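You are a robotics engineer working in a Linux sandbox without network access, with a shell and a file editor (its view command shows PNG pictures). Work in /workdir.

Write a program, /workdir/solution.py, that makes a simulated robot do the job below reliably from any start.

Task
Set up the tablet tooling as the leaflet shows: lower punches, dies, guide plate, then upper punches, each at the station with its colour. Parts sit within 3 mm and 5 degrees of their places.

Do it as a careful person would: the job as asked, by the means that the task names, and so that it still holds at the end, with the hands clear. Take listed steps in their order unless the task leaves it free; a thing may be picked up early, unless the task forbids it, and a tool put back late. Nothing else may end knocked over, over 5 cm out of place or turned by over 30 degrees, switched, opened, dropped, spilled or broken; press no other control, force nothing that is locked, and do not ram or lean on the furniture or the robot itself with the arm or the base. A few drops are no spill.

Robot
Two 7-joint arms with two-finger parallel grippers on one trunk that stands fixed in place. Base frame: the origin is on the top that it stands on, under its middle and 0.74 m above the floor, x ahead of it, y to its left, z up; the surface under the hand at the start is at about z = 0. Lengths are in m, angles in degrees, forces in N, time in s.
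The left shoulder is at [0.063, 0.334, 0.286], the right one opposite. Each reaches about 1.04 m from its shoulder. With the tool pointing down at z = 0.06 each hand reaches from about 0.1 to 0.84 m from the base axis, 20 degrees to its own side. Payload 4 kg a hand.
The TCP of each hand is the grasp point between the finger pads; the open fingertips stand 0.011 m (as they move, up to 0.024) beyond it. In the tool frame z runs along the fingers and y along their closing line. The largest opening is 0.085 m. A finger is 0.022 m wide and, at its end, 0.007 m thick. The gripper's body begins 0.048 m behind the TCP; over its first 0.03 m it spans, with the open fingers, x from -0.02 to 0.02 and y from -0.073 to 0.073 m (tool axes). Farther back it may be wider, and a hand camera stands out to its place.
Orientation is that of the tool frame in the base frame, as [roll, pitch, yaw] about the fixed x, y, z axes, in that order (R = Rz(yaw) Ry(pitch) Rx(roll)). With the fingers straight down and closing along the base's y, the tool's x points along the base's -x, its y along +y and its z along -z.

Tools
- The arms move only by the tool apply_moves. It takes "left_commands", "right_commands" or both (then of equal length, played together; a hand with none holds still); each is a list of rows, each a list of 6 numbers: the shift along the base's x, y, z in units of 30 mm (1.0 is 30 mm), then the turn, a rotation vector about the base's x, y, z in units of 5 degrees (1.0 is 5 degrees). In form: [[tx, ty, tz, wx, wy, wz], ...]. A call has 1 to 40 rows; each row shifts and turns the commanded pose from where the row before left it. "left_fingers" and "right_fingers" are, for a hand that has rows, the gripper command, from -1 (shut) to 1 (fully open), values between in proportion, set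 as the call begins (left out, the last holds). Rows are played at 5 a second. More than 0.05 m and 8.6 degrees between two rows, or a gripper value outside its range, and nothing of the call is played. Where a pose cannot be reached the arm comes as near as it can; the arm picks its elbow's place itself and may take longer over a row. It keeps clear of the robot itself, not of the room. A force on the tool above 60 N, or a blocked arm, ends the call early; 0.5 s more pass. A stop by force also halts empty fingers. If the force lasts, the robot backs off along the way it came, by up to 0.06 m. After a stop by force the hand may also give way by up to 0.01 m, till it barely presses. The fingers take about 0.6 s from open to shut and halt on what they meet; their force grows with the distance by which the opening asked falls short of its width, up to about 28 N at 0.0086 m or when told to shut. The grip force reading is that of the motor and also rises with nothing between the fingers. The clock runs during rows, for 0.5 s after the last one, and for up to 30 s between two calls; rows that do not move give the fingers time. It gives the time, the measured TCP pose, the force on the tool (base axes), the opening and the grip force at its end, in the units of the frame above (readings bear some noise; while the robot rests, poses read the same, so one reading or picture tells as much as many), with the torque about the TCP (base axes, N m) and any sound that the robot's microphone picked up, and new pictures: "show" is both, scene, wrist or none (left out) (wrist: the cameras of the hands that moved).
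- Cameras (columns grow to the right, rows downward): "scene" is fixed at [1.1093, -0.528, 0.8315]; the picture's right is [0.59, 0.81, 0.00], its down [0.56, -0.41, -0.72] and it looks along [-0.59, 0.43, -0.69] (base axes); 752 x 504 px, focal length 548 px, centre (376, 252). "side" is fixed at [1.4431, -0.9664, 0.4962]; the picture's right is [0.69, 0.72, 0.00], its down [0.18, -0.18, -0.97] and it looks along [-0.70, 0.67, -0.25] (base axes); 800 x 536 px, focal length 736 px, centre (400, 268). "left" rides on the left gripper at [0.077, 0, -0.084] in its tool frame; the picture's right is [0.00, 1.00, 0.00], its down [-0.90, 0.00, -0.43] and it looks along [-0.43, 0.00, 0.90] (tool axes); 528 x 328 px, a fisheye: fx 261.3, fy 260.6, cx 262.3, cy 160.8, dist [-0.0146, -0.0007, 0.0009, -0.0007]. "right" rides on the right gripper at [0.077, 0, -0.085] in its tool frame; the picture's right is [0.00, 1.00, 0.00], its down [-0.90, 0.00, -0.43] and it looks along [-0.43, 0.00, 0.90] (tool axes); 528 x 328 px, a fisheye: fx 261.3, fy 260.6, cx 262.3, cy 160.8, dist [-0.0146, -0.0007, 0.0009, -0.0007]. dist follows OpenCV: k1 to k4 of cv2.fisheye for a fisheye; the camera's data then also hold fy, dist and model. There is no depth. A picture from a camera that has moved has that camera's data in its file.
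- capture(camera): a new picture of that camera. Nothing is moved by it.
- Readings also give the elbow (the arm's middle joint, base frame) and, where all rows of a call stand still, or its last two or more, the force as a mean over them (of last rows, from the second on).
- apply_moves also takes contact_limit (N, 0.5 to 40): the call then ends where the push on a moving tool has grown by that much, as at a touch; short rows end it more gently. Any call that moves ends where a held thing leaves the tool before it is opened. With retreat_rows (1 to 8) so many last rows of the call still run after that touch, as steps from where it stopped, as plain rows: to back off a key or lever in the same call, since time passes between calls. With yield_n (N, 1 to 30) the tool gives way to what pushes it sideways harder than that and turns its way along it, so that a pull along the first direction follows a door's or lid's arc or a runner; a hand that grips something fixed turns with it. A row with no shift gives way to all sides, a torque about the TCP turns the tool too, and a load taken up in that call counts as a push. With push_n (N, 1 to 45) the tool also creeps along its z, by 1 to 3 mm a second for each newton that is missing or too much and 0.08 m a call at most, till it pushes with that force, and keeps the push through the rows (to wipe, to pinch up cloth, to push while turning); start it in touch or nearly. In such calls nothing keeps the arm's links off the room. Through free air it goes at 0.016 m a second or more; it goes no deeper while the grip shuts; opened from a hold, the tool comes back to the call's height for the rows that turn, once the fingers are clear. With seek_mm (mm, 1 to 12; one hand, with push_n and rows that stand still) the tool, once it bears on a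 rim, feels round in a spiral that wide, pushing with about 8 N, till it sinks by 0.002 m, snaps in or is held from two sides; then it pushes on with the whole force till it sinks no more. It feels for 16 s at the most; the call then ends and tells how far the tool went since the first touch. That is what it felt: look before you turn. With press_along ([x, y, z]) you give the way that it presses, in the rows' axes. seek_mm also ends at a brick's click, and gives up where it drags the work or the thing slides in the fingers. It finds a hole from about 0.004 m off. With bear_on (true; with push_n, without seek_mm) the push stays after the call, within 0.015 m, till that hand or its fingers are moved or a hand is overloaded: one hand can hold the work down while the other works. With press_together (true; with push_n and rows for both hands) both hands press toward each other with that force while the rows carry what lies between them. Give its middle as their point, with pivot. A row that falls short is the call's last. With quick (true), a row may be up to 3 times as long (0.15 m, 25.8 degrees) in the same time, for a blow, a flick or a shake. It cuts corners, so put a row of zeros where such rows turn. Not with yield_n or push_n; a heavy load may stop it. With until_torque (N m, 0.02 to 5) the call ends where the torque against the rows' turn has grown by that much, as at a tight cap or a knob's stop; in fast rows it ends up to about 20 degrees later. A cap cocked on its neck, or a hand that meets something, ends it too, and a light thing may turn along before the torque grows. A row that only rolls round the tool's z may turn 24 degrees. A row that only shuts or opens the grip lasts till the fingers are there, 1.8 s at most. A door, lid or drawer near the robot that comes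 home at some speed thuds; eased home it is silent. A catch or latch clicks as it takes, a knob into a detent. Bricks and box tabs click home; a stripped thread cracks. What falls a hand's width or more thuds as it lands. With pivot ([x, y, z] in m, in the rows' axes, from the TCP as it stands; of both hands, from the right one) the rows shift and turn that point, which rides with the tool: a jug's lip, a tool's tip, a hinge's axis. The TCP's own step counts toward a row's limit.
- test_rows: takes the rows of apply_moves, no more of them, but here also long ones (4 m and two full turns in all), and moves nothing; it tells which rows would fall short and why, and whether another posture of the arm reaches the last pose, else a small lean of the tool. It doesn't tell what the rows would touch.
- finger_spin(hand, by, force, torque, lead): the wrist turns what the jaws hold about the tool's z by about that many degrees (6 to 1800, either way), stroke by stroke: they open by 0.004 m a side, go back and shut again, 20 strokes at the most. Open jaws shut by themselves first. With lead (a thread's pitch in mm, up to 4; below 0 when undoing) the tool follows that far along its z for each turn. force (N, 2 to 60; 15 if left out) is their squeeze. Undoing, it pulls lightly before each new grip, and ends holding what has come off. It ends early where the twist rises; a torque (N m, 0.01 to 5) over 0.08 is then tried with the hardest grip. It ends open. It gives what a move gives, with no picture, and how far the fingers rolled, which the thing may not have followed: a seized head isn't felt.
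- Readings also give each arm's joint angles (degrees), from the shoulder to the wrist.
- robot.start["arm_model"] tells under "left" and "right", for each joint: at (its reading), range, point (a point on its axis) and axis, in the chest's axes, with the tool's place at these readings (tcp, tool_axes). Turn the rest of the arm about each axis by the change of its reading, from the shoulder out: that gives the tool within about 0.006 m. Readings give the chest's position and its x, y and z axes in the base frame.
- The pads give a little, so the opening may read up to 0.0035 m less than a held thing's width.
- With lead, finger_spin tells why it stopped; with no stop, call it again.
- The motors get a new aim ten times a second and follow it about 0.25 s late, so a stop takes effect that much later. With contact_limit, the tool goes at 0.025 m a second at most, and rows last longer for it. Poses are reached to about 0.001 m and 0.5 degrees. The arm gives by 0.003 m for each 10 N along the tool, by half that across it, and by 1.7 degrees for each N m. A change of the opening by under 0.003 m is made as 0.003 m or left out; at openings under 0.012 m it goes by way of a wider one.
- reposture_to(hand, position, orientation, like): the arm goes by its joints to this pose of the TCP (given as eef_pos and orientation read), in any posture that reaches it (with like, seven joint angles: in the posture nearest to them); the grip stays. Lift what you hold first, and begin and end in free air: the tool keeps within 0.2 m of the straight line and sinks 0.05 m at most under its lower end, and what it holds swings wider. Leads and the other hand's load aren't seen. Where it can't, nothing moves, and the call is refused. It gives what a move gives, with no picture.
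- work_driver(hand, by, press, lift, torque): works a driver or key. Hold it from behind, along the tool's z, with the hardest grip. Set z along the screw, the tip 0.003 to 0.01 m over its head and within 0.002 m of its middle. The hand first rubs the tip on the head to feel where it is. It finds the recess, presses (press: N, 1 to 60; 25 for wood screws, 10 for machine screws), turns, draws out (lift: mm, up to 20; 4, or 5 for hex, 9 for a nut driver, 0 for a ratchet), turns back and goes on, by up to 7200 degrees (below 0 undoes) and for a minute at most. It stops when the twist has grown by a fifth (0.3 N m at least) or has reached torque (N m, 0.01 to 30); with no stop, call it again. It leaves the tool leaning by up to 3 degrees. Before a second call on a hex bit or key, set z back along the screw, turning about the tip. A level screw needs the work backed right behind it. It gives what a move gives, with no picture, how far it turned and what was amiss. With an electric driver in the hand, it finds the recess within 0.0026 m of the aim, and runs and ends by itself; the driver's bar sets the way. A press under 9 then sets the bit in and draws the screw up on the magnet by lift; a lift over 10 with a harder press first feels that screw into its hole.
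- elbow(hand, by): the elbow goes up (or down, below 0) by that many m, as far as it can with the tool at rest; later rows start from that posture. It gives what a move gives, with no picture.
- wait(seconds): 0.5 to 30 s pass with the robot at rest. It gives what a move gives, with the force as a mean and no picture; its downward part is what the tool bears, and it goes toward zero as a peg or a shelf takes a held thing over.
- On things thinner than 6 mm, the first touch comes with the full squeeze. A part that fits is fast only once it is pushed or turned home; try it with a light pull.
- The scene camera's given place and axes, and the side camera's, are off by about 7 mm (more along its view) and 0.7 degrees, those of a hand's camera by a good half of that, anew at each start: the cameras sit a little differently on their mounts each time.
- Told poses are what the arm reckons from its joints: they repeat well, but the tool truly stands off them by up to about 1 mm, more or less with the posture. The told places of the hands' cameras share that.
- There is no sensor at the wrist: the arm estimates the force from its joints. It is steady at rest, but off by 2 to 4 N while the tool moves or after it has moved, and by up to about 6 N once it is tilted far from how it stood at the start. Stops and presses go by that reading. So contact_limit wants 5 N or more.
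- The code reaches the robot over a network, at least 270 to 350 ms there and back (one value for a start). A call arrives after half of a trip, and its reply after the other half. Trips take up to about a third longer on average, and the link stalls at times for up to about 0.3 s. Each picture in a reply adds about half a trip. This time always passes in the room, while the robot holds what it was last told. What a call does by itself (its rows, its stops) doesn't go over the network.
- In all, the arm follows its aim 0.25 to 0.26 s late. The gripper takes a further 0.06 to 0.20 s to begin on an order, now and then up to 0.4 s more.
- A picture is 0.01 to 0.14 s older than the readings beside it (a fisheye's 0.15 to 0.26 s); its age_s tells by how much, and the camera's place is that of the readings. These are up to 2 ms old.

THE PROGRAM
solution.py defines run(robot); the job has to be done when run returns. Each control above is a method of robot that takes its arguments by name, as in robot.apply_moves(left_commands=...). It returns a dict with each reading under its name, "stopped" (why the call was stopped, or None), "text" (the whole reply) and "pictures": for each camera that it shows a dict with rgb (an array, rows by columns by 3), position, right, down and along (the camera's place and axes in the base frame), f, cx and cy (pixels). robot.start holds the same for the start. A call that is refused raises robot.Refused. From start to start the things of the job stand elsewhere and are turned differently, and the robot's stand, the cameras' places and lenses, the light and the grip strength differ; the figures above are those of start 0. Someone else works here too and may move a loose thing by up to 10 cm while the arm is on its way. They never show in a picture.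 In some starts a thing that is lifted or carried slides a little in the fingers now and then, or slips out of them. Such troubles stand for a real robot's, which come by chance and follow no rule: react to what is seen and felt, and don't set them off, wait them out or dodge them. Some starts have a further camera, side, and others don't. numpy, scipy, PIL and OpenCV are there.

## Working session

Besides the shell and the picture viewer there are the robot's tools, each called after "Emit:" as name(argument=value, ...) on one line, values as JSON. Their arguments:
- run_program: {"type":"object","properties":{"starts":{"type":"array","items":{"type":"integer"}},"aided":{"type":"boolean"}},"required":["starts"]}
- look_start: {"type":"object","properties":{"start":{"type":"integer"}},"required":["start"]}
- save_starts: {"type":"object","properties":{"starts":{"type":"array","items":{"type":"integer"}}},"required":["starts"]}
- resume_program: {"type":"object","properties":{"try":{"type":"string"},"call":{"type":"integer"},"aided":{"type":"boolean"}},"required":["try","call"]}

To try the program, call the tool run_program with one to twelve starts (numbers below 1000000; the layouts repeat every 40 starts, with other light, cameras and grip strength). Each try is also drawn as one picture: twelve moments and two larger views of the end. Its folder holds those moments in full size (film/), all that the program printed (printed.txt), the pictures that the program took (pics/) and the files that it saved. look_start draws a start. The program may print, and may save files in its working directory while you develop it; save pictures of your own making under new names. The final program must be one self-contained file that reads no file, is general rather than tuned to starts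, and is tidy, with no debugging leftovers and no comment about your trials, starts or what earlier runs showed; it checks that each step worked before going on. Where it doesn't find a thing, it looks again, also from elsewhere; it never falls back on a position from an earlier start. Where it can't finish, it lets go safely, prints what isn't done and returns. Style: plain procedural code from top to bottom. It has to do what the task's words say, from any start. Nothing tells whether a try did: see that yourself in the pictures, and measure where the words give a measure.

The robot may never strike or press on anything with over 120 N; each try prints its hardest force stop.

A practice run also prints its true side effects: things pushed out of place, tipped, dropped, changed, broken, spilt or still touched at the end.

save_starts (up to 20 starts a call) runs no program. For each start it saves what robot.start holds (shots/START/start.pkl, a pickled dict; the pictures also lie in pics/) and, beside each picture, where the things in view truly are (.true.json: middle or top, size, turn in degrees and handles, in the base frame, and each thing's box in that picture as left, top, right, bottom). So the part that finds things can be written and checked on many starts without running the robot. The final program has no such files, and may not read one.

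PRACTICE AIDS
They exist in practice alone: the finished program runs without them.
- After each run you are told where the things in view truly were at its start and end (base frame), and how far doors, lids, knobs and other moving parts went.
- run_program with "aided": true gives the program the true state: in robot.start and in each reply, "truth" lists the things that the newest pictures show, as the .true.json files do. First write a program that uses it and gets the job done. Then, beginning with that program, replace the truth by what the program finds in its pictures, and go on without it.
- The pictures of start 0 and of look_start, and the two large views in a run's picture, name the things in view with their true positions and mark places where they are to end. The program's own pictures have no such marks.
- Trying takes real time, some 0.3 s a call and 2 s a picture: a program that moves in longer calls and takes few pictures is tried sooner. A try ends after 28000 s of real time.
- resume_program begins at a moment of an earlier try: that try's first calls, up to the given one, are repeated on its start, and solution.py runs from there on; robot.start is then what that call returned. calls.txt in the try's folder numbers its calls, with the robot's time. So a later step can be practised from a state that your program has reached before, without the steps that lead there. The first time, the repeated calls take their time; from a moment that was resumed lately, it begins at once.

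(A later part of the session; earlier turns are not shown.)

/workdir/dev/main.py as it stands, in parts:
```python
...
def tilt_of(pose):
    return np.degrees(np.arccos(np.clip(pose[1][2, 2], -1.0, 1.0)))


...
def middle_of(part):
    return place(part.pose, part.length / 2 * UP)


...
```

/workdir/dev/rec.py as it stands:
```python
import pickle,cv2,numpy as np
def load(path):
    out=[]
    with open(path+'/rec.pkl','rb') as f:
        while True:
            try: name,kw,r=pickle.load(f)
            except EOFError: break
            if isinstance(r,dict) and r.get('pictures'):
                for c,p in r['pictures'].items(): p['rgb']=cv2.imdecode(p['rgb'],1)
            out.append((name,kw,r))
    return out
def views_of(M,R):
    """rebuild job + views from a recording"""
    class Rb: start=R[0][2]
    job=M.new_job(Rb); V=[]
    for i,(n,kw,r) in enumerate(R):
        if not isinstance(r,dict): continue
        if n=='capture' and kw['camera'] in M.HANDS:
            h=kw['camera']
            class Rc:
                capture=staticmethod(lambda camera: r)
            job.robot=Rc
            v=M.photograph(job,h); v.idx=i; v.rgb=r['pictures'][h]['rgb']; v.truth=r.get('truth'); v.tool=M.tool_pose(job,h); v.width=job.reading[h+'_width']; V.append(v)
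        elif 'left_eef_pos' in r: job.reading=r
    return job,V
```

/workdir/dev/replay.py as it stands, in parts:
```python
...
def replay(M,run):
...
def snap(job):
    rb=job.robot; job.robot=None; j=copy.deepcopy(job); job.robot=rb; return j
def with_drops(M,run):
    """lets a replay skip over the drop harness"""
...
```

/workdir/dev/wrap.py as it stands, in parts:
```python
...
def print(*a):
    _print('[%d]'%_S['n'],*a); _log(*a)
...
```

```bash
cd /workdir && cat src/d_plan.py src/z_run.py
```

```text
# ----------------------------------------------------------------------------- planning

SPINS = np.arange(0, 360, 5)
RELEASE_ROOM = 0.008


def make_grip(lean, width, height, bite, cost):
    """A way to hold a part: the tool leans from its axis about the closing line, and the fingertips
    reach by bite beyond the axis at this height. Its hold is the tool's pose in the part's frame."""
    rotation = turn("y", lean) @ TOOL_DOWN
    return SimpleNamespace(width=width, cost=cost, hold=(height * UP + (bite - fingertip(width)) * rotation[:, 2], rotation))


def top_grips(part):
    width, depth = {"lower punch": (2 * part.bulk[-1, 0], 0.015), "die": (0.03, 0.0095),
                    "guide plate": (0.032, 0.017), "upper punch": (0.025, 0.018)}[part.kind]
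    return [make_grip(lean, width, part.length - depth + 0.00008 * abs(lean), 0.0, abs(lean) / 9)
            for lean in (0, 8, -8, 15, -15, 22, -22, 30, -30, 38, -38)]


def side_grips(part, to_pass):
    """Grips across a punch or die. To pass it on, they have to leave its top free. A thin tip gives a poor hold."""
    heights = {"lower punch": (0.018, 0.026, 0.01) if to_pass else (0.028, 0.038, 0.01, 0.063),
               "die": (0.009, 0.004) if to_pass else (0.011,),
               "upper punch": (0.047, 0.038, 0.056, 0.03) if to_pass else (0.062, 0.072, 0.03, 0.091, 0.098, 0.008)}
    leans = (0, 14, -14, -28) if to_pass else (0, 14, -14, -28, 28, 52)
    grips = []
    for height, lean, bite in itertools.product(heights[part.kind], leans, (0.007, 0.004, 0.002)):
        width = 2 * max(radius for radius, foot, top in part.bulk if foot - 0.011 < height < top + 0.011)
        cost = 55 * abs(height - heights[part.kind][0]) + abs(lean) / 10 + 300 * (0.007 - bite) + 4 * (width < 0.018)
        grips += [make_grip(side * (90 + lean), width, height, bite - 0.00015 * abs(lean), cost) for side in (-1, 1)]
    return [grip for grip in grips if not to_pass or place(grip.hold, CAMERA_IN_TOOL)[2] < part.length + 0.065]


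def hold_poses(pose, hold, spins):
    """Tool poses that have this hold on a part at this pose, turned about its axis."""
    turned = pose[1] @ turn("z", spins)
    return pose[0] + turned @ hold[0], turned @ hold[1]


def way_out(rotations):
    """The most upward direction in which the fingers slide off what lies between them."""
    closing = rotations[..., 1]
    return unit(UP - closing[..., 2:] * closing)


def rate(job, hand, poses, width, opening, solids, rise):
    """What it costs to grip or let go at each of these tool poses and to rise from there; infinite where it cannot be."""
    positions, rotations = poses
    joints, margins = inverse(job.arms[hand], np.stack([positions, positions + rise * UP,
                                                        positions + rise * way_out(rotations)]), rotations)
    margin = margins.min(0) - 99 * (abs(joints - joints[0]).max((0, 2)) > 60)
    margin = np.minimum(margin, 500 * link_gap(job.arms[hand], joints[0], leaflet_room(job)))
    able = margin > 0
    costs = np.full(len(positions), np.inf)
    if able.any():
        (points, room), shut = hand_points(opening), skin(finger_boxes(width), 0.006)
        points, room = np.vstack([points, shut]), np.r_[room, np.zeros(len(shut))]
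        able[able] = clearance(ground_solids(job), positions[able], rotations[able], points[room < 0.005]) > 0.0012
        gaps = clearance(solids, positions[able], rotations[able], points, room)
        costs[able] = (np.where(gaps > 0.001, (0.008 - gaps).clip(0) ** 2 * 1.2e5, np.inf)
                       + (12 - margin[able]).clip(0) / 5 + abs(joints[0, able, 4:]).max(1) / 200)
    return costs


def seat_of(job, hand, part):
    """Where this arm reckons a part's place on the head to be."""
    stations = job.stations[hand]
    toward = stations["red"] - stations["middle"]
    return (stations.get(part.colour, stations["middle"]) * [1, 1, 0] + SEAT_HEIGHT[part.kind] * UP,
            turn("z", bearing_of(toward)))


def hover_height(part):
    """How far above its seat a part is brought before it is lowered."""
    return (0.205 if part.kind == "upper punch" else POST_TOP + 0.016) - SEAT_HEIGHT[part.kind]


def rate_seat(job, hand, part, hold, width, spins):
    """Rates seating a part with this hold. Gives the costs and how far above its seat it has to be let go."""
    seat = seat_of(job, hand, part)
    drop = max(0.0, HEAD_TOP + 0.002 - place(compose(seat, hold), skin(finger_boxes(width), 1))[:, 2].min())
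    solids = [solid for solid in standing_solids(job, part) if abs(solid[0][2] + solid[2][2] - HEAD_TOP) > 1e-6]
    poses = hold_poses(raised(seat, drop), hold, spins)
    return rate(job, hand, poses, width, width + RELEASE_ROOM, solids, hover_height(part) - drop), drop


def choose_grasp(job, hand, part, pose, grips, solids, to_seat=False, limit=np.inf, across=None):
    """The cheapest grasp on a part at this pose that costs less than the limit, or None. With to_seat it must
    also serve to seat the part; across is the closing line of a hand that holds it already."""
    best = None
    for grip in sorted(grips, key=lambda grip: grip.cost):
        if grip.cost + 0.8 > limit:
            break
        poses = hold_poses(pose, grip.hold, SPINS)
        extra = grip.cost + (3 * abs(poses[1][..., 1] @ across) if across is not None else 0.0)
        extra = extra + np.where(poses[1][:, 2, 2] < -0.74, 16 * poses[1][:, 2, 1] ** 2, np.inf)
        if to_seat and np.isfinite(extra).any():
            onward = rate_seat(job, hand, part, grip.hold, grip.width, SPINS)[0]
            extra += np.tile(onward.reshape(4, -1).min(0), 4) if part.kind == "guide plate" else onward.min()
        for room, dearer in ((0.022, 0.0), (0.014, 0.6), (0.008, 2.0), (0.005, 4.0)):
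            useful = np.flatnonzero(extra + dearer < limit - 0.3)
            if not len(useful):
                break
            costs = rate(job, hand, (poses[0][useful], poses[1][useful]), grip.width, grip.width + room,
                         solids, 0.12 if across is None else 0.035) + extra[useful] + dearer
            if costs.min() < limit:
                limit, spun = costs.min(), turn("z", SPINS[useful[np.argmin(costs)]])
                best = SimpleNamespace(cost=limit, hand=hand, width=grip.width, opening=grip.width + room,
                                       hold=compose((np.zeros(3), spun), grip.hold))
    return best


def choose_stroke(job, hand, part, solids, end, way, length):
    """The cheapest straight stroke of the shut fingers against this end of a lying part: its cost and its two poses."""
    rotations = np.array([turn("z", bearing_of(way) + yaw) @ turn("y", lean) @ TOOL_DOWN
                          for yaw in range(0, 360, 90) for lean in (0, 12, -12)])
    start, stop = -0.028 * way, (length - 0.012) * way
    best = np.inf, None
    for aside, height in itertools.product((0, 0.005, -0.005), (0.005, 0.009)):
        tips = place(part.pose, end * part.length * UP) * [1, 1, 0] + aside * np.cross(UP, way)
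        tools = tips + (floor_at(job, middle_of(part)) + height) * UP - fingertip(0.0) * rotations[..., 2]
        costs = np.max([rate(job, hand, (tools + along, rotations), 0.0, 0.0, solids + own, 0.12)
                        for along, own in ((start, part_solids(part, part.pose)), (stop / 2, []), (stop, []))], axis=0)
        costs += 100 * (abs(aside) + height) + 10 * (1 + rotations[:, 2, 2])
        k = np.argmin(costs)
        if costs[k] < best[0]:
            best = costs[k], [(tools[k] + along, rotations[k]) for along in (start, stop)]
    return best


def choose_push(job, hand, part, solids):
    """A stroke that pushes a lying part lengthwise to where it can be gripped, or None."""
    axis, points = unit(part.pose[1][:, 2] * [1, 1, 0]), place(part.pose, part_points(part))
    best, limit = None, np.inf
    for length, end, veer in itertools.product((0.05, 0.08, 0.11, 0.14), (0, 1), (0, 18, -18)):
        way = turn("z", veer) @ axis * (1 - 2 * end)
        swept = distance_to(solids, points + np.linspace(0, length, 8)[:, None, None] * way).min()
        cost = 15 * length + abs(veer) / 6 + (1 - end)
        if swept < min(0.0, distance_to(solids, points).min()) - 0.002 or cost + 2 > limit:
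            continue
        for share in (0.75, 1.0):
            there = part.pose[0] + share * length * way, part.pose[1]
            grasps = [choose_grasp(job, side, part, there, side_grips(part, True)[:2], solids) for side in HANDS]
            cost += min([5.0] + [grasp.cost for grasp in grasps if grasp])
        effort, stroke = choose_stroke(job, hand, part, solids, end, way, length) if cost + 1 < limit else (np.inf, None)
        if cost + effort < limit:
            limit = cost + effort
            best = SimpleNamespace(cost=limit / 5, hand=hand, stroke=stroke)
    return best


def choose_handover(job, giver, part, hold, width):
    """Tool poses at which the giver can hold a part upright in the air for the other hand to take, the best first."""
    taker, solids = other_hand(giver), standing_solids(job, part)
    grips = [grip for grip in top_grips(part) if rate_seat(job, taker, part, grip.hold, grip.width, SPINS)[0].min() < 9]
    inward = unit(np.array([0.6, -job.arms[giver].mirror, 0.0]))
    options = []
    for x, y, z in itertools.product((0.38, 0.45, 0.52, 0.59), np.arange(-0.16, 0.17, 0.08), (0.17, 0.22, 0.27)):
        spot = np.array([x, y, z])
        if not grips or distance_to(solids, spot[None])[0] < 0.04 or np.linalg.norm((spot - job.kit[0])[:2]) < 0.13:
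            continue
        poses = hold_poses((spot, np.eye(3)), hold, SPINS[::2])
        facing = poses[1][..., 2] @ inward
        poses = poses[0][facing > 0.6], poses[1][facing > 0.6]
        costs = rate(job, giver, poses, width, FULL_OPENING, solids, 0.02) + 3 * (1 - facing[facing > 0.6])
        costs += 8 * (z + abs(y) + abs(x - job.kit[0][0]) / 2)
        options += sorted(zip(costs, *poses), key=lambda option: option[0])[:2]
    for cost, *tool in sorted(options, key=lambda option: option[0])[:30]:
        if np.isfinite(cost) and clearance(solids, tool[0][None], tool[1][None], *hand_points(FULL_OPENING))[0] > 0.02:
            if choose_grasp(job, taker, part, compose(tool, invert(hold)), grips,
                            solids + hand_solids(tool, width + 0.024), True, 9, tool[1][:, 1]):
                yield tuple(tool)


def plan_for(job, part):
    """What to do with a part where it is: seat it, pass it on, or only shift or push it to a better place."""
    solids, best = standing_solids(job, part), None
    by_top = tilt_of(part.pose) < 20 or part.kind == "guide plate"
    nearer = nearer_hand(job, middle_of(part))
    for (purpose, trouble), hand in itertools.product((("seat", 0), ("pass", 10), ("shift", 15), ("push", 18)),
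                                                      (nearer, other_hand(nearer))):
        trouble += 2 * part.failures.count((purpose, hand))
        limit = best.cost - trouble if best else np.inf
        if limit < 1 or by_top and purpose in ("pass", "push"):
            continue
        if purpose == "push":
            plan = choose_push(job, hand, part, solids)
        else:
            grips = top_grips(part) if by_top or purpose == "seat" else side_grips(part, purpose == "pass")
            plan = choose_grasp(job, hand, part, part.pose, grips, solids, purpose == "seat", limit)
        if plan and plan.cost < limit and (purpose != "pass" or any(choose_handover(job, hand, part, plan.hold, plan.width))):
            best, plan.purpose, plan.cost = plan, purpose, trouble + plan.cost
    return best


def choose_rest(job, part, hand, upright):
    """The tool pose at which a held part stands or lies on a free patch of the board, or None."""
    solids, hold = standing_solids(job, part), invert(job.in_hand[hand])
    spots = place(job.kit, [(x, y, BOARD_TOP) for x in np.arange(-0.06, 0.11, 0.02) for y in np.arange(-0.32, 0.33, 0.02)])
    free = distance_to(solids, spots + 0.012 * UP).clip(0, 0.07)
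    between, best = np.array([0.55, 0.0, 0.0]), (np.inf, None)
    for k in np.argsort(0.08 * np.linalg.norm(spots - between, axis=1) - free)[:12]:
        rotation = np.eye(3)
        if not upright:
            rotation = turn("y", 90) @ max(turn("z", SPINS), key=lambda spun: (spun @ hold[1])[0, 2])
        origin = -rotation @ (part.length / 2 * UP) * [1, 1, 0]
        origin[2] = -(part_points(part) @ rotation.T)[:, 2].min()
        poses = hold_poses((spots[k], np.eye(3)), compose((origin, rotation), hold), SPINS)
        costs = rate(job, hand, (poses[0] + 0.002 * UP, poses[1]), job.grip_width[hand], job.grip_width[hand] + 0.02, solids, 0.12)
        costs += 100 * (0.035 - clearance(solids, *poses, place(job.in_hand[hand], part_points(part)))).clip(0)
        if costs.min() < best[0] - 0.3:
            best = costs.min(), (poses[0][np.argmin(costs)], poses[1][np.argmin(costs)])
    return best[1]


# ------------------------------------------------------------------------------ the job

ATTEMPTS = 7


def new_job(robot):
    job = SimpleNamespace(robot=robot, reading=robot.start, kit=None, stations={},
                          parts=[make_part(kind, colour) for kind in SEAT_HEIGHT
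                                 for colour in (["black"] if kind == "guide plate" else HUES)],
                          arms={hand: read_arm(robot.start, hand) for hand in HANDS},
                          mount={hand: (np.zeros(3), np.eye(3)) for hand in HANDS},
                          held=dict.fromkeys(HANDS), in_hand={}, grip_width={})
    job.commanded = {hand: tool_pose(job, hand) for hand in HANDS}
    return job


def do_step(job, kind):
    """Seats all parts of one kind, the easiest first."""
    while waiting := [part for part in job.parts if part.kind == kind and not part.seated]:
        plans = [(plan_for(job, part), part) for part in waiting if part.pose and part.attempts < ATTEMPTS]
        plans = [(plan, part) for plan, part in plans if plan]
        if not plans:
            if min(part.attempts for part in waiting) >= ATTEMPTS:
                raise Unfinished(f"the {waiting[0].name} could not be seated")
            for part in waiting:
                part.attempts += 3
            find_again(job, waiting, None)
            continue
        plan, part = min(plans, key=lambda pair: pair[0].cost + 3 * pair[1].attempts)
        part.attempts += 1
        try:
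            install(job, part, plan)
        except (Mishap, job.robot.Refused) as mishap:
            print(f"{part.name}: {mishap}")
            part.failures.append((plan.purpose, plan.hand))
            recover(job, part, mishap)


def run(robot):
    job = new_job(robot)
    try:
        search(job, find_head(job), job.parts)
        if missing := [part for part in job.parts if not part.pose]:
            find_again(job, missing, None)
        for kind in SEAT_HEIGHT:
            do_step(job, kind)
    except (Unfinished, robot.Refused) as reason:
        print(f"Stopped: {reason}.")
    for hand in HANDS:
        park(job, hand)
    undone = [part.name for part in job.parts if not part.seated]
    print("Not done: " + ", ".join(undone) if undone else "The tooling is set up.")
```

```bash
cd /workdir && cat src/e_act.py; cat dev/wrap.py
```

```text
# ------------------------------------------------------------------------------ actions

TOUCH = 8.0


def go(job, hand, pose):
    if not travel(job, hand, pose):
        raise Mishap("no clear way for the arm")


def backed(pose, distance):
    return pose[0] + distance * way_out(pose[1]), pose[1]


def note_pose(job, part, pose):
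    part.pose = pose
    for hand in HANDS:
        if job.held[hand] is part:
            job.in_hand[hand] = compose(invert(tool_pose(job, hand)), pose)


def find_again(job, parts, near):
    """Searches for lost parts: round this point, then over the whole board, then over the table beyond it."""
    for part in parts:
        part.pose = None
    rounds = [[near * [1, 1, 0] + 0.05 * around(bearing) for bearing in (0, 120, 240)]] if near is not None else []
    rounds += [place(job.kit, [(x, y, 0.0) for y in np.arange(-0.39, 0.4, 0.13) for x in (-0.05, 0.13)]),
               place(job.kit, [(x, y, 0.0) for y in (-0.55, -0.43, 0.43, 0.55) for x in (-0.2, -0.04, 0.12)]
                     + [(0.22, y, 0.0) for y in np.arange(-0.3, 0.31, 0.15)])]
    views = []
    for targets in rounds:
        for hand in HANDS:
            for target in targets:
                if nearer_hand(job, target) == hand:
                    park(job, other_hand(hand))
                    views += look(job, hand, target, 0.28, slant=24, unlike=views[-2:])
        parts = [part for part in parts if not part.pose] + gone_parts(job, views)
        trace_note("search for %s" % [other.name for other in parts], parts[0], 0, job.kit)
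        search(job, views, parts, tumbled=True)
        if all(part.pose for part in parts):
            return


def locate(job, hand, part):
    """Measures a loose part from close by and checks that its neighbours are still there. Gives the views."""
    park(job, other_hand(hand))
    views = []
    for count in (1, 2, 3):
        views += look(job, hand, middle_of(part), 0.19, slant=32, unlike=views)
        if not views:
            raise Mishap("no view of it")
        merit, pose = refine(job, part, part.pose, views)
        if merit < 0.1 or merit > FAIR_MATCH and (count > 1 or tilt_of(part.pose) < 1):
            break
    trace_note("locate %d" % len(views), part, merit, pose)
    if merit < 0.33:
        raise Mishap("it is not where it was seen")
    part.pose = pose
    if gone := gone_parts(job, views):
        trace_note("neighbours lost %s" % [other.name for other in gone], part, 0, pose)
        find_again(job, gone, middle_of(part))
    return views


def approach(job, part, plan, views):
    """Brings the open fingers round a part, with a last look on the way."""
    hand, tool = plan.hand, compose(part.pose, plan.hold)
    set_fingers(job, hand, plan.opening)
    way, tips = way_out(tool[1]), place(tool, fingertip(plan.opening) * UP)
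    low = ((place(part.pose, part_points(part)) - tips) @ way).max() + 0.016
    go(job, hand, backed(tool, max(low + 0.012, (LOOSE_TOP + 0.022 - tips[2]) / way[2])))
    if not slide(job, hand, backed(tool, low)):
        raise Mishap("the hand was stopped above it")
    last = [photograph(job, hand)]
    merit, pose = refine(job, part, part.pose, last + views)
    check = is_there(part, pose, last, surroundings(job, part))
    trace_note("last look %.2f/%.2f" % merit_of([trace(part, pose, last[0], surroundings(job, part), 0.002)]), part, merit, pose)
    if not check or np.linalg.norm(place(pose, part.band) - place(part.pose, part.band)) > 0.005:
        raise Mishap("it has moved")
    note_pose(job, part, pose)
    tool = compose(pose, plan.hold)
    depth = -clearance(ground_solids(job), tool[0][None], tool[1][None], skin(finger_boxes(plan.width), 0.006))[0]
    tool = raised(tool, max(0.0, depth + 0.001))
    if not (slide(job, hand, backed(tool, low)) and slide(job, hand, tool, contact_limit=TOUCH)):
        if np.linalg.norm(tool_pose(job, hand)[0] - tool[0]) > 0.003:
            raise Mishap("the fingers met something on the way down")


def grip(job, part, plan):
    """Shuts the fingers on a part and notes how it lies between them."""
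    hand = plan.hand
    width = set_fingers(job, hand, 0.0)
    trace_note("grip %.1f of %.1f" % (width * 1000, plan.width * 1000), part, 0, part.pose)
    if not -0.0045 < width - plan.width < 0.0025:
        raise Mishap("the fingers did not shut on it")
    position, rotation = compose(invert(tool_pose(job, hand)), part.pose)
    squared = Rotation.align_vectors([rotation[:, 2] * [1, 0, 1]], [rotation[:, 2]])[0].as_matrix() @ rotation
    pinch = place(plan.hold, fingertip(plan.width) * UP) * UP
    job.in_hand[hand] = place((position, rotation), pinch) * [1, 0, 1] - squared @ pinch, squared
    job.held[hand], job.grip_width[hand] = part, width


def take(job, part, plan, views):
    approach(job, part, plan, views)
    grip(job, part, plan)
    hand, lowest = plan.hand, place(part.pose, part_points(part))[:, 2].min()
    on_head = np.linalg.norm((middle_of(part) - job.kit[0])[:2]) < 0.075
    clear = SEAT_HEIGHT[part.kind] + hover_height(part) if on_head else LOOSE_TOP
    if not (slide(job, hand, raised(job.commanded[hand], 0.015), 0.04)
            and slide(job, hand, raised(job.commanded[hand], max(0.02, clear - lowest)))):
        raise Mishap("it could not be lifted")


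def push(job, plan):
    """Pushes a part along with the shut fingers."""
    hand, (start, end) = plan.hand, plan.stroke
    set_fingers(job, hand, 0.0)
    go(job, hand, raised(start, LOOSE_TOP + 0.01))
    if not (slide(job, hand, raised(start, 0.05)) and slide(job, hand, start, contact_limit=TOUCH)):
        raise Mishap("the fingers met something on the way down")
    slide(job, hand, end, contact_limit=TOUCH + 4)
    slide(job, hand, (job.commanded[hand][0] + 0.006 * unit(start[0] - end[0]), end[1]))
    slide(job, hand, raised(job.commanded[hand], LOOSE_TOP + 0.01))


def let_go(job, hand, room):
    job.held[hand] = None
    set_fingers(job, hand, job.grip_width[hand] + 0.0015 + room)


def pass_over(job, part, giver):
    """Turns a part upright in the air and has the other hand take it by its top."""
    taker = other_hand(giver)
    for _ in range(2):
        offers = choose_handover(job, giver, part, invert(job.in_hand[giver]), job.grip_width[giver])
        if not any(travel(job, giver, tool) for tool in itertools.islice(offers, 4)):
            raise Mishap("no place to pass it on")
        if check_hold(job, giver) or tilt_of(part.pose) < 8:
            break
    views = []
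    for _ in range(2):
        views += look(job, taker, place(part.pose, (part.length - 0.02) * UP), 0.18, slant=45, unlike=views)
    merit, pose = refine(job, part, part.pose, views)
    trace_note("offered", part, merit, pose)
    if not views or not is_there(part, pose, views, surroundings(job, part)):
        raise Mishap("it is not seen in the other hand")
    note_pose(job, part, pose)
    offer = tool_pose(job, giver)
    solids = standing_solids(job, part) + hand_solids(offer, job.grip_width[giver] + 0.024)
    plan = choose_grasp(job, taker, part, pose, top_grips(part), solids, True, across=offer[1][:, 1])
    if not plan:
        raise Mishap("the other hand cannot take it")
    approach(job, part, plan, views)
    grip(job, part, plan)
    let_go(job, giver, 0.022)
    offer = job.commanded[giver]
    if not (slide(job, giver, (offer[0] - 0.06 * offer[1][:, 2], offer[1])) and park(job, giver)):
        raise Mishap("the first hand could not draw back")


def set_down(job, part, hand):
    """Puts a held part on a free patch of the board or, failing that, on whatever lies below it."""
    tool = choose_rest(job, part, hand, upright=job.in_hand[hand][1][2, 2] < -0.7)
    if not (tool and travel(job, hand, raised(tool, LOOSE_TOP + 0.01))):
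        tool = raised(job.commanded[hand], -place(part.pose, part_points(part))[:, 2].min())
    slide(job, hand, raised(tool, -0.003), contact_limit=TOUCH)
    trace_note("set down", part, 0, part.pose)
    let_go(job, hand, 0.02)
    slide(job, hand, backed(job.commanded[hand], 0.12))


def check_hold(job, hand):
    """Sees how far a part has slid down between the fingers. If it has turned too, measures it anew with both
    cameras. Tells whether it was unturned."""
    part, tool, helper = job.held[hand], tool_pose(job, hand), other_hand(hand)
    views, solids = [photograph(job, hand)], surroundings(job, part)
    closing, upward = tool[1][:, 1], way_out(tool[1])
    frame = np.column_stack([np.cross(closing, upward), closing, upward])
    pinch = place(tool, (fingertip(job.grip_width[hand]) - 0.008) * UP)

    def best_fit(angles, doubt):
        starts = [(pinch + pivoted @ (part.pose[0] - pinch) - sunk * upward, pivoted @ part.pose[1])
                  for pivoted in (spin(np.radians(angle) * closing) for angle in angles) for sunk in (0.0, 0.006, 0.012)]
        return max((fit_part(part, start, views, solids, doubt, frame=frame) for start in starts), key=lambda fit: fit[0])

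    unturned, sunken = best_fit([0], (0.00003, 0.0005, 0.003, 0.02, 0.02, 0.02))
    turned = (0, -10, 10, -22, 22, -36, 36), (0.002, 0.0003, 0.003, 0.3, 3, 2)
    merit, pose = best_fit(*turned)
    sunken = part.pose[0] + upward * ((sunken[0] - part.pose[0]) @ upward), part.pose[1]
    trace_note("in hand kept %.2f" % unturned, part, merit, sunken)
    if unturned > max(0.4, merit - 0.12):
        note_pose(job, part, sunken)
        return True
    side = closing * np.sign(closing @ (job.arms[helper].shoulder - tool[0]))
    views += look(job, helper, middle_of(part), 0.22, bearing_of(side), 62)
    merit, pose = best_fit(*turned)
    park(job, helper)
    trace_note("SLID %d views" % len(views), part, merit, pose)
    if not is_there(part, pose, views, solids):
        raise Mishap("it does not sit right in the fingers")
    note_pose(job, part, pose)
    return False


def seating_pose(job, hand, part):
    """The tool pose at which to let a held part go, and how far above its seat it is then."""
    hold = invert(job.in_hand[hand])
    spins = SPINS[SPINS % 90 == 0] if part.kind == "guide plate" else SPINS
    costs, drop = rate_seat(job, hand, part, hold, job.grip_width[hand] + 0.001, spins)
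    poses = hold_poses(raised(seat_of(job, hand, part), drop), hold, spins)
    costs += (Rotation.from_matrix(poses[1] @ tool_pose(job, hand)[1].T).magnitude()
              * (3 if np.linalg.norm((poses[0][0] - tool_pose(job, hand)[0])[:2]) < 0.03 else 0.1))
    if not np.isfinite(costs.min()):
        raise Mishap("it cannot be seated as it is held")
    return (poses[0][np.argmin(costs)], poses[1][np.argmin(costs)]), drop


def seat(job, part, hand):
    """Carries a held part over its place, lowers it in, lets go and feels whether it is home."""
    tool, drop = seating_pose(job, hand, part)
    go(job, hand, raised(tool, hover_height(part) - drop))
    check_hold(job, hand)
    tool, drop = seating_pose(job, hand, part)
    mouth = {"lower punch": HEAD_TOP + 0.004, "die": HEAD_TOP + 0.004, "guide plate": POST_TOP,
             "upper punch": 0.143}[part.kind] + 0.006 - SEAT_HEIGHT[part.kind] - drop
    if not (slide(job, hand, raised(tool, hover_height(part) - drop)) and slide(job, hand, raised(tool, mouth))):
        raise Mishap("the way down to its place was blocked")
    aim = raised(tool, 0.0 if drop else -0.003)
    for nudge in [np.zeros(3)] + list(0.0013 * around([0, 180, 90, 270])) + list(0.0026 * around(np.arange(30, 360, 60))):
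        if nudge.any():
            slide(job, hand, raised((tool[0] + nudge, tool[1]), short + 0.005), 0.04)
        slide(job, hand, (aim[0] + nudge, aim[1]), contact_limit=TOUCH + 2)
        short = tool_pose(job, hand)[0][2] - tool[0][2]
        trace_note("lowered, short %.1f drop %.1f F %s" % (short * 1000, drop * 1000, job.reading[hand + "_ft_force"]), part, 0, part.pose)
        if short < 0.0045:
            break
    else:
        slide(job, hand, raised(tool, hover_height(part) - drop))
        raise Mishap("it does not go in")
    let_go(job, hand, RELEASE_ROOM)
    if not feel_home(job, part, hand):
        raise Mishap("it is not home")


def feel_home(job, part, hand):
    """Touches the top of a part that has left the fingers at its place. It is seated if the top is at the right height."""
    home = seat_of(job, hand, part)
    rotation, top = job.commanded[hand][1], place(home, part.length * UP)
    lean = np.arccos(min(1.0, -rotation[2, 2]))
    edge = min(part.bulk[-1, 0] - 0.001, 0.011 * np.cos(lean)) * np.tan(lean)
    touch = top + edge * UP - fingertip(0.0) * rotation[:, 2], rotation
    clear = place(part.pose, part.length * UP)[2] - top[2] + 0.012
    slide(job, hand, raised(job.commanded[hand], touch[0][2] + clear - job.commanded[hand][0][2]))
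    set_fingers(job, hand, 0.0)
    slide(job, hand, raised(touch, clear))
    met = not slide(job, hand, raised(touch, -0.009), contact_limit=TOUCH)
    proud = tool_pose(job, hand)[0][2] - touch[0][2]
    part.pose = raised(home, max(proud, 0.0))
    trace_note("felt %s %.1f" % (met, proud * 1000), part, 0, part.pose)
    slide(job, hand, raised(touch, max(hover_height(part) / 2, 0.05, proud + 0.02)))
    part.seated = met and abs(proud) < 0.003
    if part.seated:
        part.pose = home
    return part.seated


def clear_hands(job):
    """Draws empty hands back from whatever they are near, and puts down what the others hold."""
    for hand in HANDS:
        if not job.held[hand]:
            pose = job.commanded[hand] = tool_pose(job, hand)
            if job.reading[hand + "_width"] < 0.04:
                set_fingers(job, hand, job.reading[hand + "_width"] + 0.012)
            if job.held[other_hand(hand)]:
                slide(job, hand, (pose[0] - 0.06 * pose[1][:, 2], pose[1]))
                park(job, hand)
            elif pose[0][2] < 0.2:
                slide(job, hand, backed(pose, min(0.12, 0.22 - pose[0][2])))
    for hand in HANDS:
        if job.held[hand]:
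            set_down(job, job.held[hand], hand)


def recover(job, part, mishap):
    """Gets both hands empty and clear after a mishap, and finds the part anew unless it has dropped into its place."""
    if isinstance(mishap, Slip):
        home = seat_of(job, mishap.hand, part)
        if np.linalg.norm((part.pose[0] - home[0])[:2]) < 0.004 and feel_home(job, part, mishap.hand):
            return
    try:
        clear_hands(job)
    except Slip as slip:
        return recover(job, part, slip)
    find_again(job, [part], middle_of(part) if part.pose else None)


def install(job, part, plan):
    """One attempt to bring a part from where it is to its seat, or at least to a better place."""
    views = locate(job, plan.hand, part)
    hand, plan = plan.hand, plan_for(job, part)
    if not plan:
        raise Mishap("there is no room to grip it")
    if plan.hand != hand:
        views = locate(job, plan.hand, part)
    trace_note("plan %s %s %.1f" % (plan.purpose, plan.hand, plan.cost), part, 0, part.pose)
    if plan.purpose == "push":
        push(job, plan)
        return find_again(job, [part], plan.stroke[1][0])
    take(job, part, plan, views)
    if plan.purpose == "shift":
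        set_down(job, part, plan.hand)
        find_again(job, [part], middle_of(part))
    elif plan.purpose == "pass":
        pass_over(job, part, plan.hand)
        seat(job, part, other_hand(plan.hand))
    else:
        seat(job, part, plan.hand)


def trace_note(*what):
    pass




# ---- development wrapper: records every call
import pickle as _pk, time as _tm, traceback as _tb, sys as _sys
_run=run
_S={'n':0,'t':0,'truth':{},'log':None}
_print=print
def print(*a):
    _print('[%d]'%_S['n'],*a); _log(*a)
def _log(*a):
    _S['log'].write('[%d t=%.0f] '%(_S['n'],_S['t'])+' '.join(map(str,a))+'\n'); _S['log'].flush()
def trace_note(what,part,merit,pose):
    t=_S['truth'].get(part.name); c=place(pose,part.length/2*UP); old=place(part.pose,part.length/2*UP) if part.pose else c
    _log('   ',part.name,what,'m=%.2f'%merit if merit else '','at',np.round(c*1e3,1),'tilt %.1f'%tilt_of(pose),'moved',np.round((c-old)*1e3,1),
         ('ERR %s tilt %d (%d)'%(np.round((c-t[0]['centre'])*1e3,1),t[0]['tilt'],t[1])) if t else '')
class _Rec:
    def __init__(s,robot):
        s._r=robot; s.Refused=robot.Refused; s.start=robot.start; s.f=open('rec.pkl','wb'); _S['log']=open('log.txt','w'); _S['n']=0; s._save('start',{},robot.start)
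    def _save(s,name,kw,r):
        if isinstance(r,dict):
            for t in r.get('truth') or []:
                if name=='capture': _S['truth'][t['name'].replace('punch guide','guide')]=(t,_S['n'])
            _S['t']=r.get('clock',_S['t'])
            if r.get('pictures'):
                r=dict(r); r['pictures']={c:dict(p,rgb=cv2.imencode('.png',p['rgb'])[1]) for c,p in r['pictures'].items()}
        _pk.dump((name,kw,r),s.f); s.f.flush()
    def __getattr__(s,name):
        def call(**kw):
            _S['n']+=1
            try: r=getattr(s._r,name)(**kw)
            except s.Refused as e:
                _log('REFUSED',name,str(e)[:300]); s._save(name,kw,str(e)); raise
            s._save(name,kw,r)
            extra=[l for l in r['text'].split('\n') if l and not l.startswith(('left_','right_','chest','clock','left joints','right joints')) and name!='capture']
            extra=[e for e in extra if 'changed by as much' not in e]
            if extra: _log(name,[e[:200] for e in extra])
            return r
        return call
def run(robot):
    t=_tm.time(); c=_tm.process_time()
    _run(_Rec(robot))
    print('real %.0f cpu %.0f'%(_tm.time()-t,_tm.process_time()-c))
```

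```bash
cd /workdir && grep -n "blue lower" runs/014_start135/log.txt | cut -c1-200 | head -30; echo; grep -n -B6 -A10 "it has moved" runs/014_start137/log.txt | cut -c1-200 | head -60; cat dev/replay.py
```

```text
1:[46 t=143]     blue lower punch locate 1 m=0.71 at [ 645.  -273.9   44. ] tilt 0.0 moved [ 0.1 -0.3 -0.1] ERR [-0.   1.1 -0. ] tilt 0 (46)
2:[46 t=143]     blue lower punch plan seat right 1.4  at [ 645.  -273.9   44. ] tilt 0.0 moved [0. 0. 0.] ERR [-0.   1.1 -0. ] tilt 0 (46)
3:[50 t=150]     blue lower punch last look 0.70/0.91 m=0.73 at [ 644.9 -274.    43.9] tilt 0.0 moved [-0.  -0.2 -0. ] ERR [-0.1  1.  -0.1] tilt 0 (50)
4:[53 t=156]     blue lower punch grip 16.1 of 16.0  at [ 644.9 -274.    43.9] tilt 0.0 moved [0. 0. 0.] ERR [-0.1  1.  -0.1] tilt 0 (50)
6:[56 t=161] blue lower punch: it slipped out of the fingers
7:[63 t=173]     blue lower punch search for ['blue lower punch']  at [564.3 -23.4  35. ] tilt 0.0 moved [0. 0. 0.] ERR [-69.7 212.6 -25. ] tilt 0 (63)
29:[139 t=342]     blue lower punch locate 3 m=0.20 at [548.6 -46.5  77.9] tilt 31.6 moved [-0.2  2.4 -4.6] ERR [-85.4 189.5  17.9] tilt 0 (139)
30:[139 t=342] blue lower punch: it is not where it was seen
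31:[150 t=368]     blue lower punch search for ['blue lower punch']  at [564.3 -23.4  35. ] tilt 0.0 moved [0. 0. 0.] ERR [-69.7 212.6 -25. ] tilt 0 (150)
32:[152 t=372]     blue lower punch locate 1 m=0.71 at [ 636.1 -235.8   56.8] tilt 0.9 moved [ 2.5  0.1 -1.2] ERR [ 2.1  0.2 -3.2] tilt 0 (152)
33:[152 t=372]     blue lower punch plan seat right 3.4  at [ 636.1 -235.8   56.8] tilt 0.9 moved [0. 0. 0.] ERR [ 2.1  0.2 -3.2] tilt 0 (152)
34:[156 t=385]     blue lower punch last look 0.72/0.92 m=0.72 at [ 634.2 -234.9   59.9] tilt 0.3 moved [-1.9  0.9  3.1] ERR [ 0.2  1.1 -0.1] tilt 0 (156)
35:[159 t=392]     blue lower punch grip 15.6 of 16.0  at [ 634.2 -234.9   59.9] tilt 0.3 moved [0. 0. 0.] ERR [ 0.2  1.1 -0.1] tilt 0 (156)
36:[163 t=400]     blue lower punch in hand kept 0.71 m=0.71 at [537.8 -50.3 190.2] tilt 0.1 moved [-0.   0.   0.1] ERR [-0.2  0.7  0.2] tilt 0 (163)
37:[166 t=407]     blue lower punch lowered, short -0.0 drop 15.0 F [-0.5, 1.3, -2.0]  at [537.5 -50.8  70.9] tilt 0.1 moved [0. 0. 0.] ERR [  -0.5    0.2 -119.1] tilt 0 (163)
38:[171 t=416]     blue lower punch felt True -0.4  at [537.4 -50.3  56. ] tilt 0.0 moved [0. 0. 0.] ERR [  -0.6    0.7 -134. ] tilt 0 (163)

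26-[124 t=317]     yellow lower punch in hand kept 0.63 m=0.66 at [592.  151.6 190.5] tilt 0.0 moved [0.  0.  0.4] ERR [-0.   0.6  0.5] tilt 0 (124)
27-[127 t=325]     yellow lower punch lowered, short -0.3 drop 16.4 F [0.0, 1.2, -1.3]  at [591.7 151.6  72.1] tilt 0.0 moved [0. 0. 0.] ERR [  -0.3    0.6 -117.9] tilt 0 (124)
28-[132 t=334]     yellow lower punch felt True -0.4  at [592.3 151.8  56. ] tilt 0.0 moved [0. 0. 0.] ERR [   0.3    0.8 -134. ] tilt 0 (124)
29-[141 t=351]     blue lower punch locate 3 m=0.41 at [ 642.1 -124.5   45.3] tilt 15.8 moved [ 3.5 -0.9 -4. ] ERR [-2.9  0.5  1.3] tilt 0 (141)
30-[141 t=351]     blue lower punch plan seat left 1.4  at [ 642.1 -124.5   45.3] tilt 15.8 moved [0. 0. 0.] ERR [-2.9  0.5  1.3] tilt 0 (141)
31-[145 t=360]     blue lower punch last look 0.10/0.89 m=0.35 at [ 643.3 -124.4   45.6] tilt 11.2 moved [1.1 0.1 0.3] ERR [-1.7  0.6  1.6] tilt 0 (145)
32:[145 t=360] blue lower punch: it has moved
33-[155 t=383]     blue lower punch search for ['blue lower punch']  at [565.2 124.6  35. ] tilt 0.0 moved [0. 0. 0.] ERR [-79.8 249.6  -9. ] tilt 0 (155)
34-[157 t=387]     blue lower punch locate 1 m=0.71 at [ 644.8 -125.5   44. ] tilt 0.0 moved [-0.3 -0.  -0.1] ERR [-0.2 -0.5 -0. ] tilt 0 (157)
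35-[157 t=387]     blue lower punch plan seat right 3.5  at [ 644.8 -125.5   44. ] tilt 0.0 moved [0. 0. 0.] ERR [-0.2 -0.5 -0. ] tilt 0 (157)
36-[161 t=401]     blue lower punch last look 0.74/0.91 m=0.75 at [ 644.8 -125.7   44.1] tilt 0.0 moved [ 0.  -0.2  0.1] ERR [-0.2 -0.7  0.1] tilt 0 (161)
37-[164 t=407]     blue lower punch grip 15.7 of 16.0  at [ 644.8 -125.7   44.1] tilt 0.0 moved [0. 0. 0.] ERR [-0.2 -0.7  0.1] tilt 0 (161)
38-[168 t=415]     blue lower punch in hand kept 0.71 m=0.73 at [538.2  97.9 190.6] tilt 0.2 moved [-0.   0.   0.3] ERR [ 0.2 -0.1  0.6] tilt 1 (168)
39-[171 t=423]     blue lower punch lowered, short -0.0 drop 15.3 F [1.7, 0.3, -1.1]  at [538.3  97.8  71.3] tilt 0.1 moved [0. 0. 0.] ERR [   0.3   -0.2 -118.7] tilt 1 (168)
40-[176 t=432]     blue lower punch felt True -0.1  at [538.3  97.8  56. ] tilt 0.0 moved [0. 0. 0.] ERR [   0.3   -0.2 -134. ] tilt 1 (168)
41-[179 t=436]     green die locate 1 m=0.80 at [495.8  -9.9  20. ] tilt 0.0 moved [-0.1  0.3  0.1] ERR [-0.2  0.1 -0. ] tilt 0 (179)
42-[179 t=436]     green die plan seat right 0.7  at [495.8  -9.9  20. ] tilt 0.0 moved [0. 0. 0.] ERR [-0.2  0.1 -0. ] tilt 0 (179)
"""replays a recording through a program version; hooks collect state"""
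import os; os.environ['OMP_NUM_THREADS']=os.environ['OPENBLAS_NUM_THREADS']='1'
import sys,copy,pickle,importlib,numpy as np; sys.path.insert(0,'/workdir/dev')
from rec import load
np.set_printoptions(precision=1,suppress=True,linewidth=170)
class End(BaseException): pass
class Robot:
    class Refused(Exception): pass
    def __init__(s,run): s.R=load(run); s.start=s.R[0][2]; s.n=0; s.truth={}
    def __getattr__(s,name):
        def call(**kw):
            s.n+=1
            if s.n>=len(s.R) or s.R[s.n][0]!=name: raise End(s.n)
            r=s.R[s.n][2]
            if isinstance(r,str): raise s.Refused(r)
            if name=='capture':
                for t in r.get('truth') or []: s.truth[t['name'].replace('punch guide','guide')]=t
            return r
        return call
def replay(M,run):
    rb=Robot(run); mv=M.make_view
    def make_view(p,hand=None):
        v=mv(p,hand); v.rgb=p['rgb']; v.idx=rb.n; v.truth=dict(rb.truth); return v
    M.make_view=make_view
    try: M.run(rb)
    except End as e: print('replay ends at',e)
    M.make_view=mv
    return rb
def snap(job):
    rb=job.robot; job.robot=None; j=copy.deepcopy(job); job.robot=rb; return j
def with_drops(M,run):
    """lets a replay skip over the drop harness"""
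    import re
    drops=[(int(m[1]),m[2]) for m in re.finditer(r'\[(\d+) t=\d+\] TESTDROP (.*?) f=',open(run+'/log.txt').read())]
    _take=M.take
    def take(job,part,plan,views):
        _take(job,part,plan,views); rb=job.robot
        for n,name in drops:
            if name==part.name and 0<n-rb.n<6:
                while rb.n<n:
                    rb.n+=1; r=rb.R[rb.n][2]
                    if rb.n==n: job.held[plan.hand]=None
                    if isinstance(r,dict): M.take_reading(job,r)
                job.commanded[plan.hand]=M.tool_pose(job,plan.hand)
                raise M.Slip(plan.hand)
    M.take=take
```

```bash
cd /workdir && cat > dev/collect_search.py <<'EOF'
"""collects every search() call made by find_again in recorded runs: job snapshot, views, parts"""
import sys,glob,pickle,importlib,re,os
sys.path.insert(0,'/workdir/dev')
from replay import *
out='/workdir/dev/searches'; os.makedirs(out,exist_ok=True)
for run in sys.argv[1:]:
    ver=re.search(r'runs/(\d+)_',run)[1]
    M=importlib.import_module('main_'+ver); importlib.reload(M)
    M.print=lambda *a:None
    if ver=='012': with_drops(M,run)
    _s=M.search; items=[]
    def search(job,views,parts,tumbled=False):
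        if tumbled:
            items.append((snap(job),list(views),[p.name for p in parts],dict(job.robot.truth),job.robot.n))
        return _s(job,views,parts,tumbled)
    M.search=search
    try: replay(M,run)
    except Exception as e: print('ERR',run,repr(e))
    pickle.dump(items,open(out+'/'+os.path.basename(run)+'.pkl','wb'))
    print(run,len(items),flush=True)
EOF
ls dev/main_0*.py; ls dev; df -h /workdir | tail -1; grep -c "search for" runs/01[234]_*/log.txt
```

```text
dev/main_009.py
dev/main_010.py
dev/main_012.py
dev/main_013.py
dev/main_014.py
__pycache__
ba0.py
build.py
cal0.pkl
collect_inhand.py
collect_search.py
crop.py
d27.py
d27b.py
d41.py
d41b.py
d41c.py
d41d.py
data.py
ex.py
exp_collect.py
exp_drop.py
exp_under.py
lay.py
lib.py
main.py
main_009.py
main_010.py
main_012.py
main_013.py
main_014.py
mont.py
rec.py
replay.py
score.py
showrec.py
slips.py
summ.py
t_cal.py
t_col.py
t_dbg.py
t_dims.py
t_draw.py
t_head.py
t_ho.py
t_inhand.py
t_one.py
t_plan.py
t_plate.py
t_rack.py
t_search.py
t_sg.py
t_spots.py
t_top.py
t_zoom.py
wrap.py
/dev/vda        252G  4.4G   77G   6% /
runs/012_start2/log.txt:0
runs/012_start23/log.txt:0
runs/012_start27/log.txt:0
runs/012_start34/log.txt:0
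runs/012_start36/log.txt:0
runs/012_start4/log.txt:0
runs/012_start41/log.txt:0
runs/012_start7/log.txt:0
runs/012_start77/log.txt:0
runs/012_start9/log.txt:0
runs/013_start123/log.txt:0
runs/013_start125/log.txt:0
runs/013_start126/log.txt:0
runs/013_start128/log.txt:0
runs/013_start130/log.txt:0
runs/013_start133/log.txt:0
runs/013_start134/log.txt:0
runs/013_start142/log.txt:0
runs/013_start144/log.txt:0
runs/013_start147/log.txt:0
runs/013_start149/log.txt:0
runs/013_start152/log.txt:0
runs/014_start121/log.txt:5
runs/014_start124/log.txt:1
runs/014_start127/log.txt:0
runs/014_start131/log.txt:0
runs/014_start135/log.txt:3
runs/014_start136/log.txt:0
runs/014_start137/log.txt:4
runs/014_start139/log.txt:1
runs/014_start150/log.txt:5
runs/014_start153/log.txt:1
runs/014_start156/log.txt:1
runs/014_start157/log.txt:1
```

```bash
cd /workdir && (python3 dev/collect_search.py /workdir/runs/014_start{121,124,135,137} > /tmp/cs1.txt 2>&1 & python3 dev/collect_search.py /workdir/runs/014_start{139,150,153,156,157} > /tmp/cs2.txt 2>&1; wait); cat /tmp/cs1.txt /tmp/cs2.txt; du -sh dev/searches
```

```text
Still running in the background as job /tmp/bash_jobs.1000/082979512ddb (pid 5263).
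```

```bash
cd /workdir && cat /tmp/bash_jobs.1000/082979512ddb/stdout; cat > dev/t_again.py <<'EOF'
"""reruns collected searches with the current program"""
import os; os.environ['OMP_NUM_THREADS']=os.environ['OPENBLAS_NUM_THREADS']='1'
import sys,glob,pickle,time,importlib,numpy as np; sys.path.insert(0,'/workdir/dev')
np.set_printoptions(precision=1,suppress=True,linewidth=170)
M=importlib.import_module(sys.argv[1])
for f in sorted(glob.glob('/workdir/dev/searches/*.pkl')):
    if len(sys.argv)>2 and not any(a in f for a in sys.argv[2:]): continue
    for job,views,names,truth,n in pickle.load(open(f,'rb')):
        parts=[p for p in job.parts if p.name in names]; t=time.process_time()
        M.search(job,views,parts,True)
        for p in parts:
            tr=truth.get(p.name)
            print(os.path.basename(f)[:-4],n,len(views),p.name,'NONE' if not p.pose else 'm=%.2f tilt %.0f err %s'%(p.merit,M.tilt_of(p.pose),(M.middle_of(p)-tr['centre'])*1e3),'true',np.array(tr['centre'])*1e3,tr['tilt'],'cpu %.1f'%(time.process_time()-t),flush=True)
EOF
python3 dev/t_again.py main_014
```

```text
/workdir/runs/014_start121 5
/workdir/runs/014_start124 1
/workdir/runs/014_start135 3
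/workdir/runs/014_start137 4
/workdir/runs/014_start139 1
/workdir/runs/014_start150 5
/workdir/runs/014_start153 1
/workdir/runs/014_start156 1
/workdir/runs/014_start157 1
345M	dev/searches
014_start121 150 3 red die m=0.78 tilt 0 err [ 0.3  0.3 -0.3] true [521. -61.  20.] 0 cpu 0.9
014_start121 194 3 green die m=0.77 tilt 0 err [ 1.3  0.3 -0.2] true [457. -33.  20.] 0 cpu 0.5
014_start121 290 3 guide plate m=0.76 tilt 0 err [ 0.3  0.9 -0.2] true [652. 343.  28.] 0 cpu 0.5
014_start121 402 3 red upper punch m=0.67 tilt 88 err [ 1.   0.7 -0.8] true [452. 558.  11.] 87 cpu 0.6
014_start121 424 3 red upper punch m=0.74 tilt 87 err [ 0.9  1.2 -0.9] true [500. 595.  11.] 87 cpu 0.9
014_start124 305 3 red upper punch m=0.64 tilt 93 err [-0.6 -3.2  2.1] true [591. 439.  13.] 90 cpu 0.6
014_start135 63 3 blue lower punch m=0.51 tilt 31 err [-85.2 187.1  22.5] true [ 634. -236.   60.] 0 cpu 1.8
014_start135 150 3 blue lower punch m=0.72 tilt 0 err [-0.5  0.1 -1.9] true [ 634. -236.   60.] 0 cpu 1.4
014_start135 191 3 yellow die m=0.71 tilt 0 err [ 0.3  1.7 -0.3] true [ 575. -403.   20.] 0 cpu 0.8
014_start137 87 3 blue lower punch m=0.71 tilt 13 err [-0.4 -0.6  0.3] true [ 639. -123.   49.] 13 cpu 0.7
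014_start137 155 3 blue lower punch m=0.69 tilt 0 err [ 0.1 -0.5  0.1] true [ 645. -125.   44.] 0 cpu 0.5
014_start137 267 3 yellow die m=0.72 tilt 0 err [ 0.4 -0.2 -0. ] true [589. -35.  20.] 0 cpu 0.9
014_start137 289 3 yellow die m=0.71 tilt 0 err [ 0.8 -0.3  0. ] true [589. -35.  20.] 0 cpu 0.5
014_start139 192 3 green die m=0.85 tilt 0 err [0.1 1.  0.1] true [477. -99.  20.] 0 cpu 0.8
014_start150 153 3 yellow die m=0.73 tilt 0 err [67.  -0.5 -0.1] true [ 520. -363.   11.] 0 cpu 1.0
014_start150 239 3 yellow die m=0.73 tilt 0 err [63.5 -2.2 -0.3] true [ 520. -363.   11.] 0 cpu 1.0
014_start150 373 3 red upper punch NONE true [426. 452.  20.] 87 cpu 0.0
014_start150 410 17 red upper punch m=0.72 tilt 86 err [ 0.7 -0.1 -0.7] true [426. 452.  20.] 87 cpu 2.1
014_start150 428 3 red upper punch m=0.72 tilt 87 err [ 0.8 -0.1 -0.2] true [507. 454.  19.] 87 cpu 0.6
014_start153 353 3 red upper punch m=0.65 tilt 89 err [1.5 1.4 0.4] true [452. 506.  10.] 87 cpu 0.7
014_start156 362 3 red upper punch m=0.78 tilt 80 err [-0.2  0.1 -0.6] true [488. 499.  13.] 79 cpu 0.9
014_start157 335 3 red upper punch m=0.79 tilt 86 err [ 0.3 -0.2 -1.6] true [477. 505.  11.] 87 cpu 0.6
```

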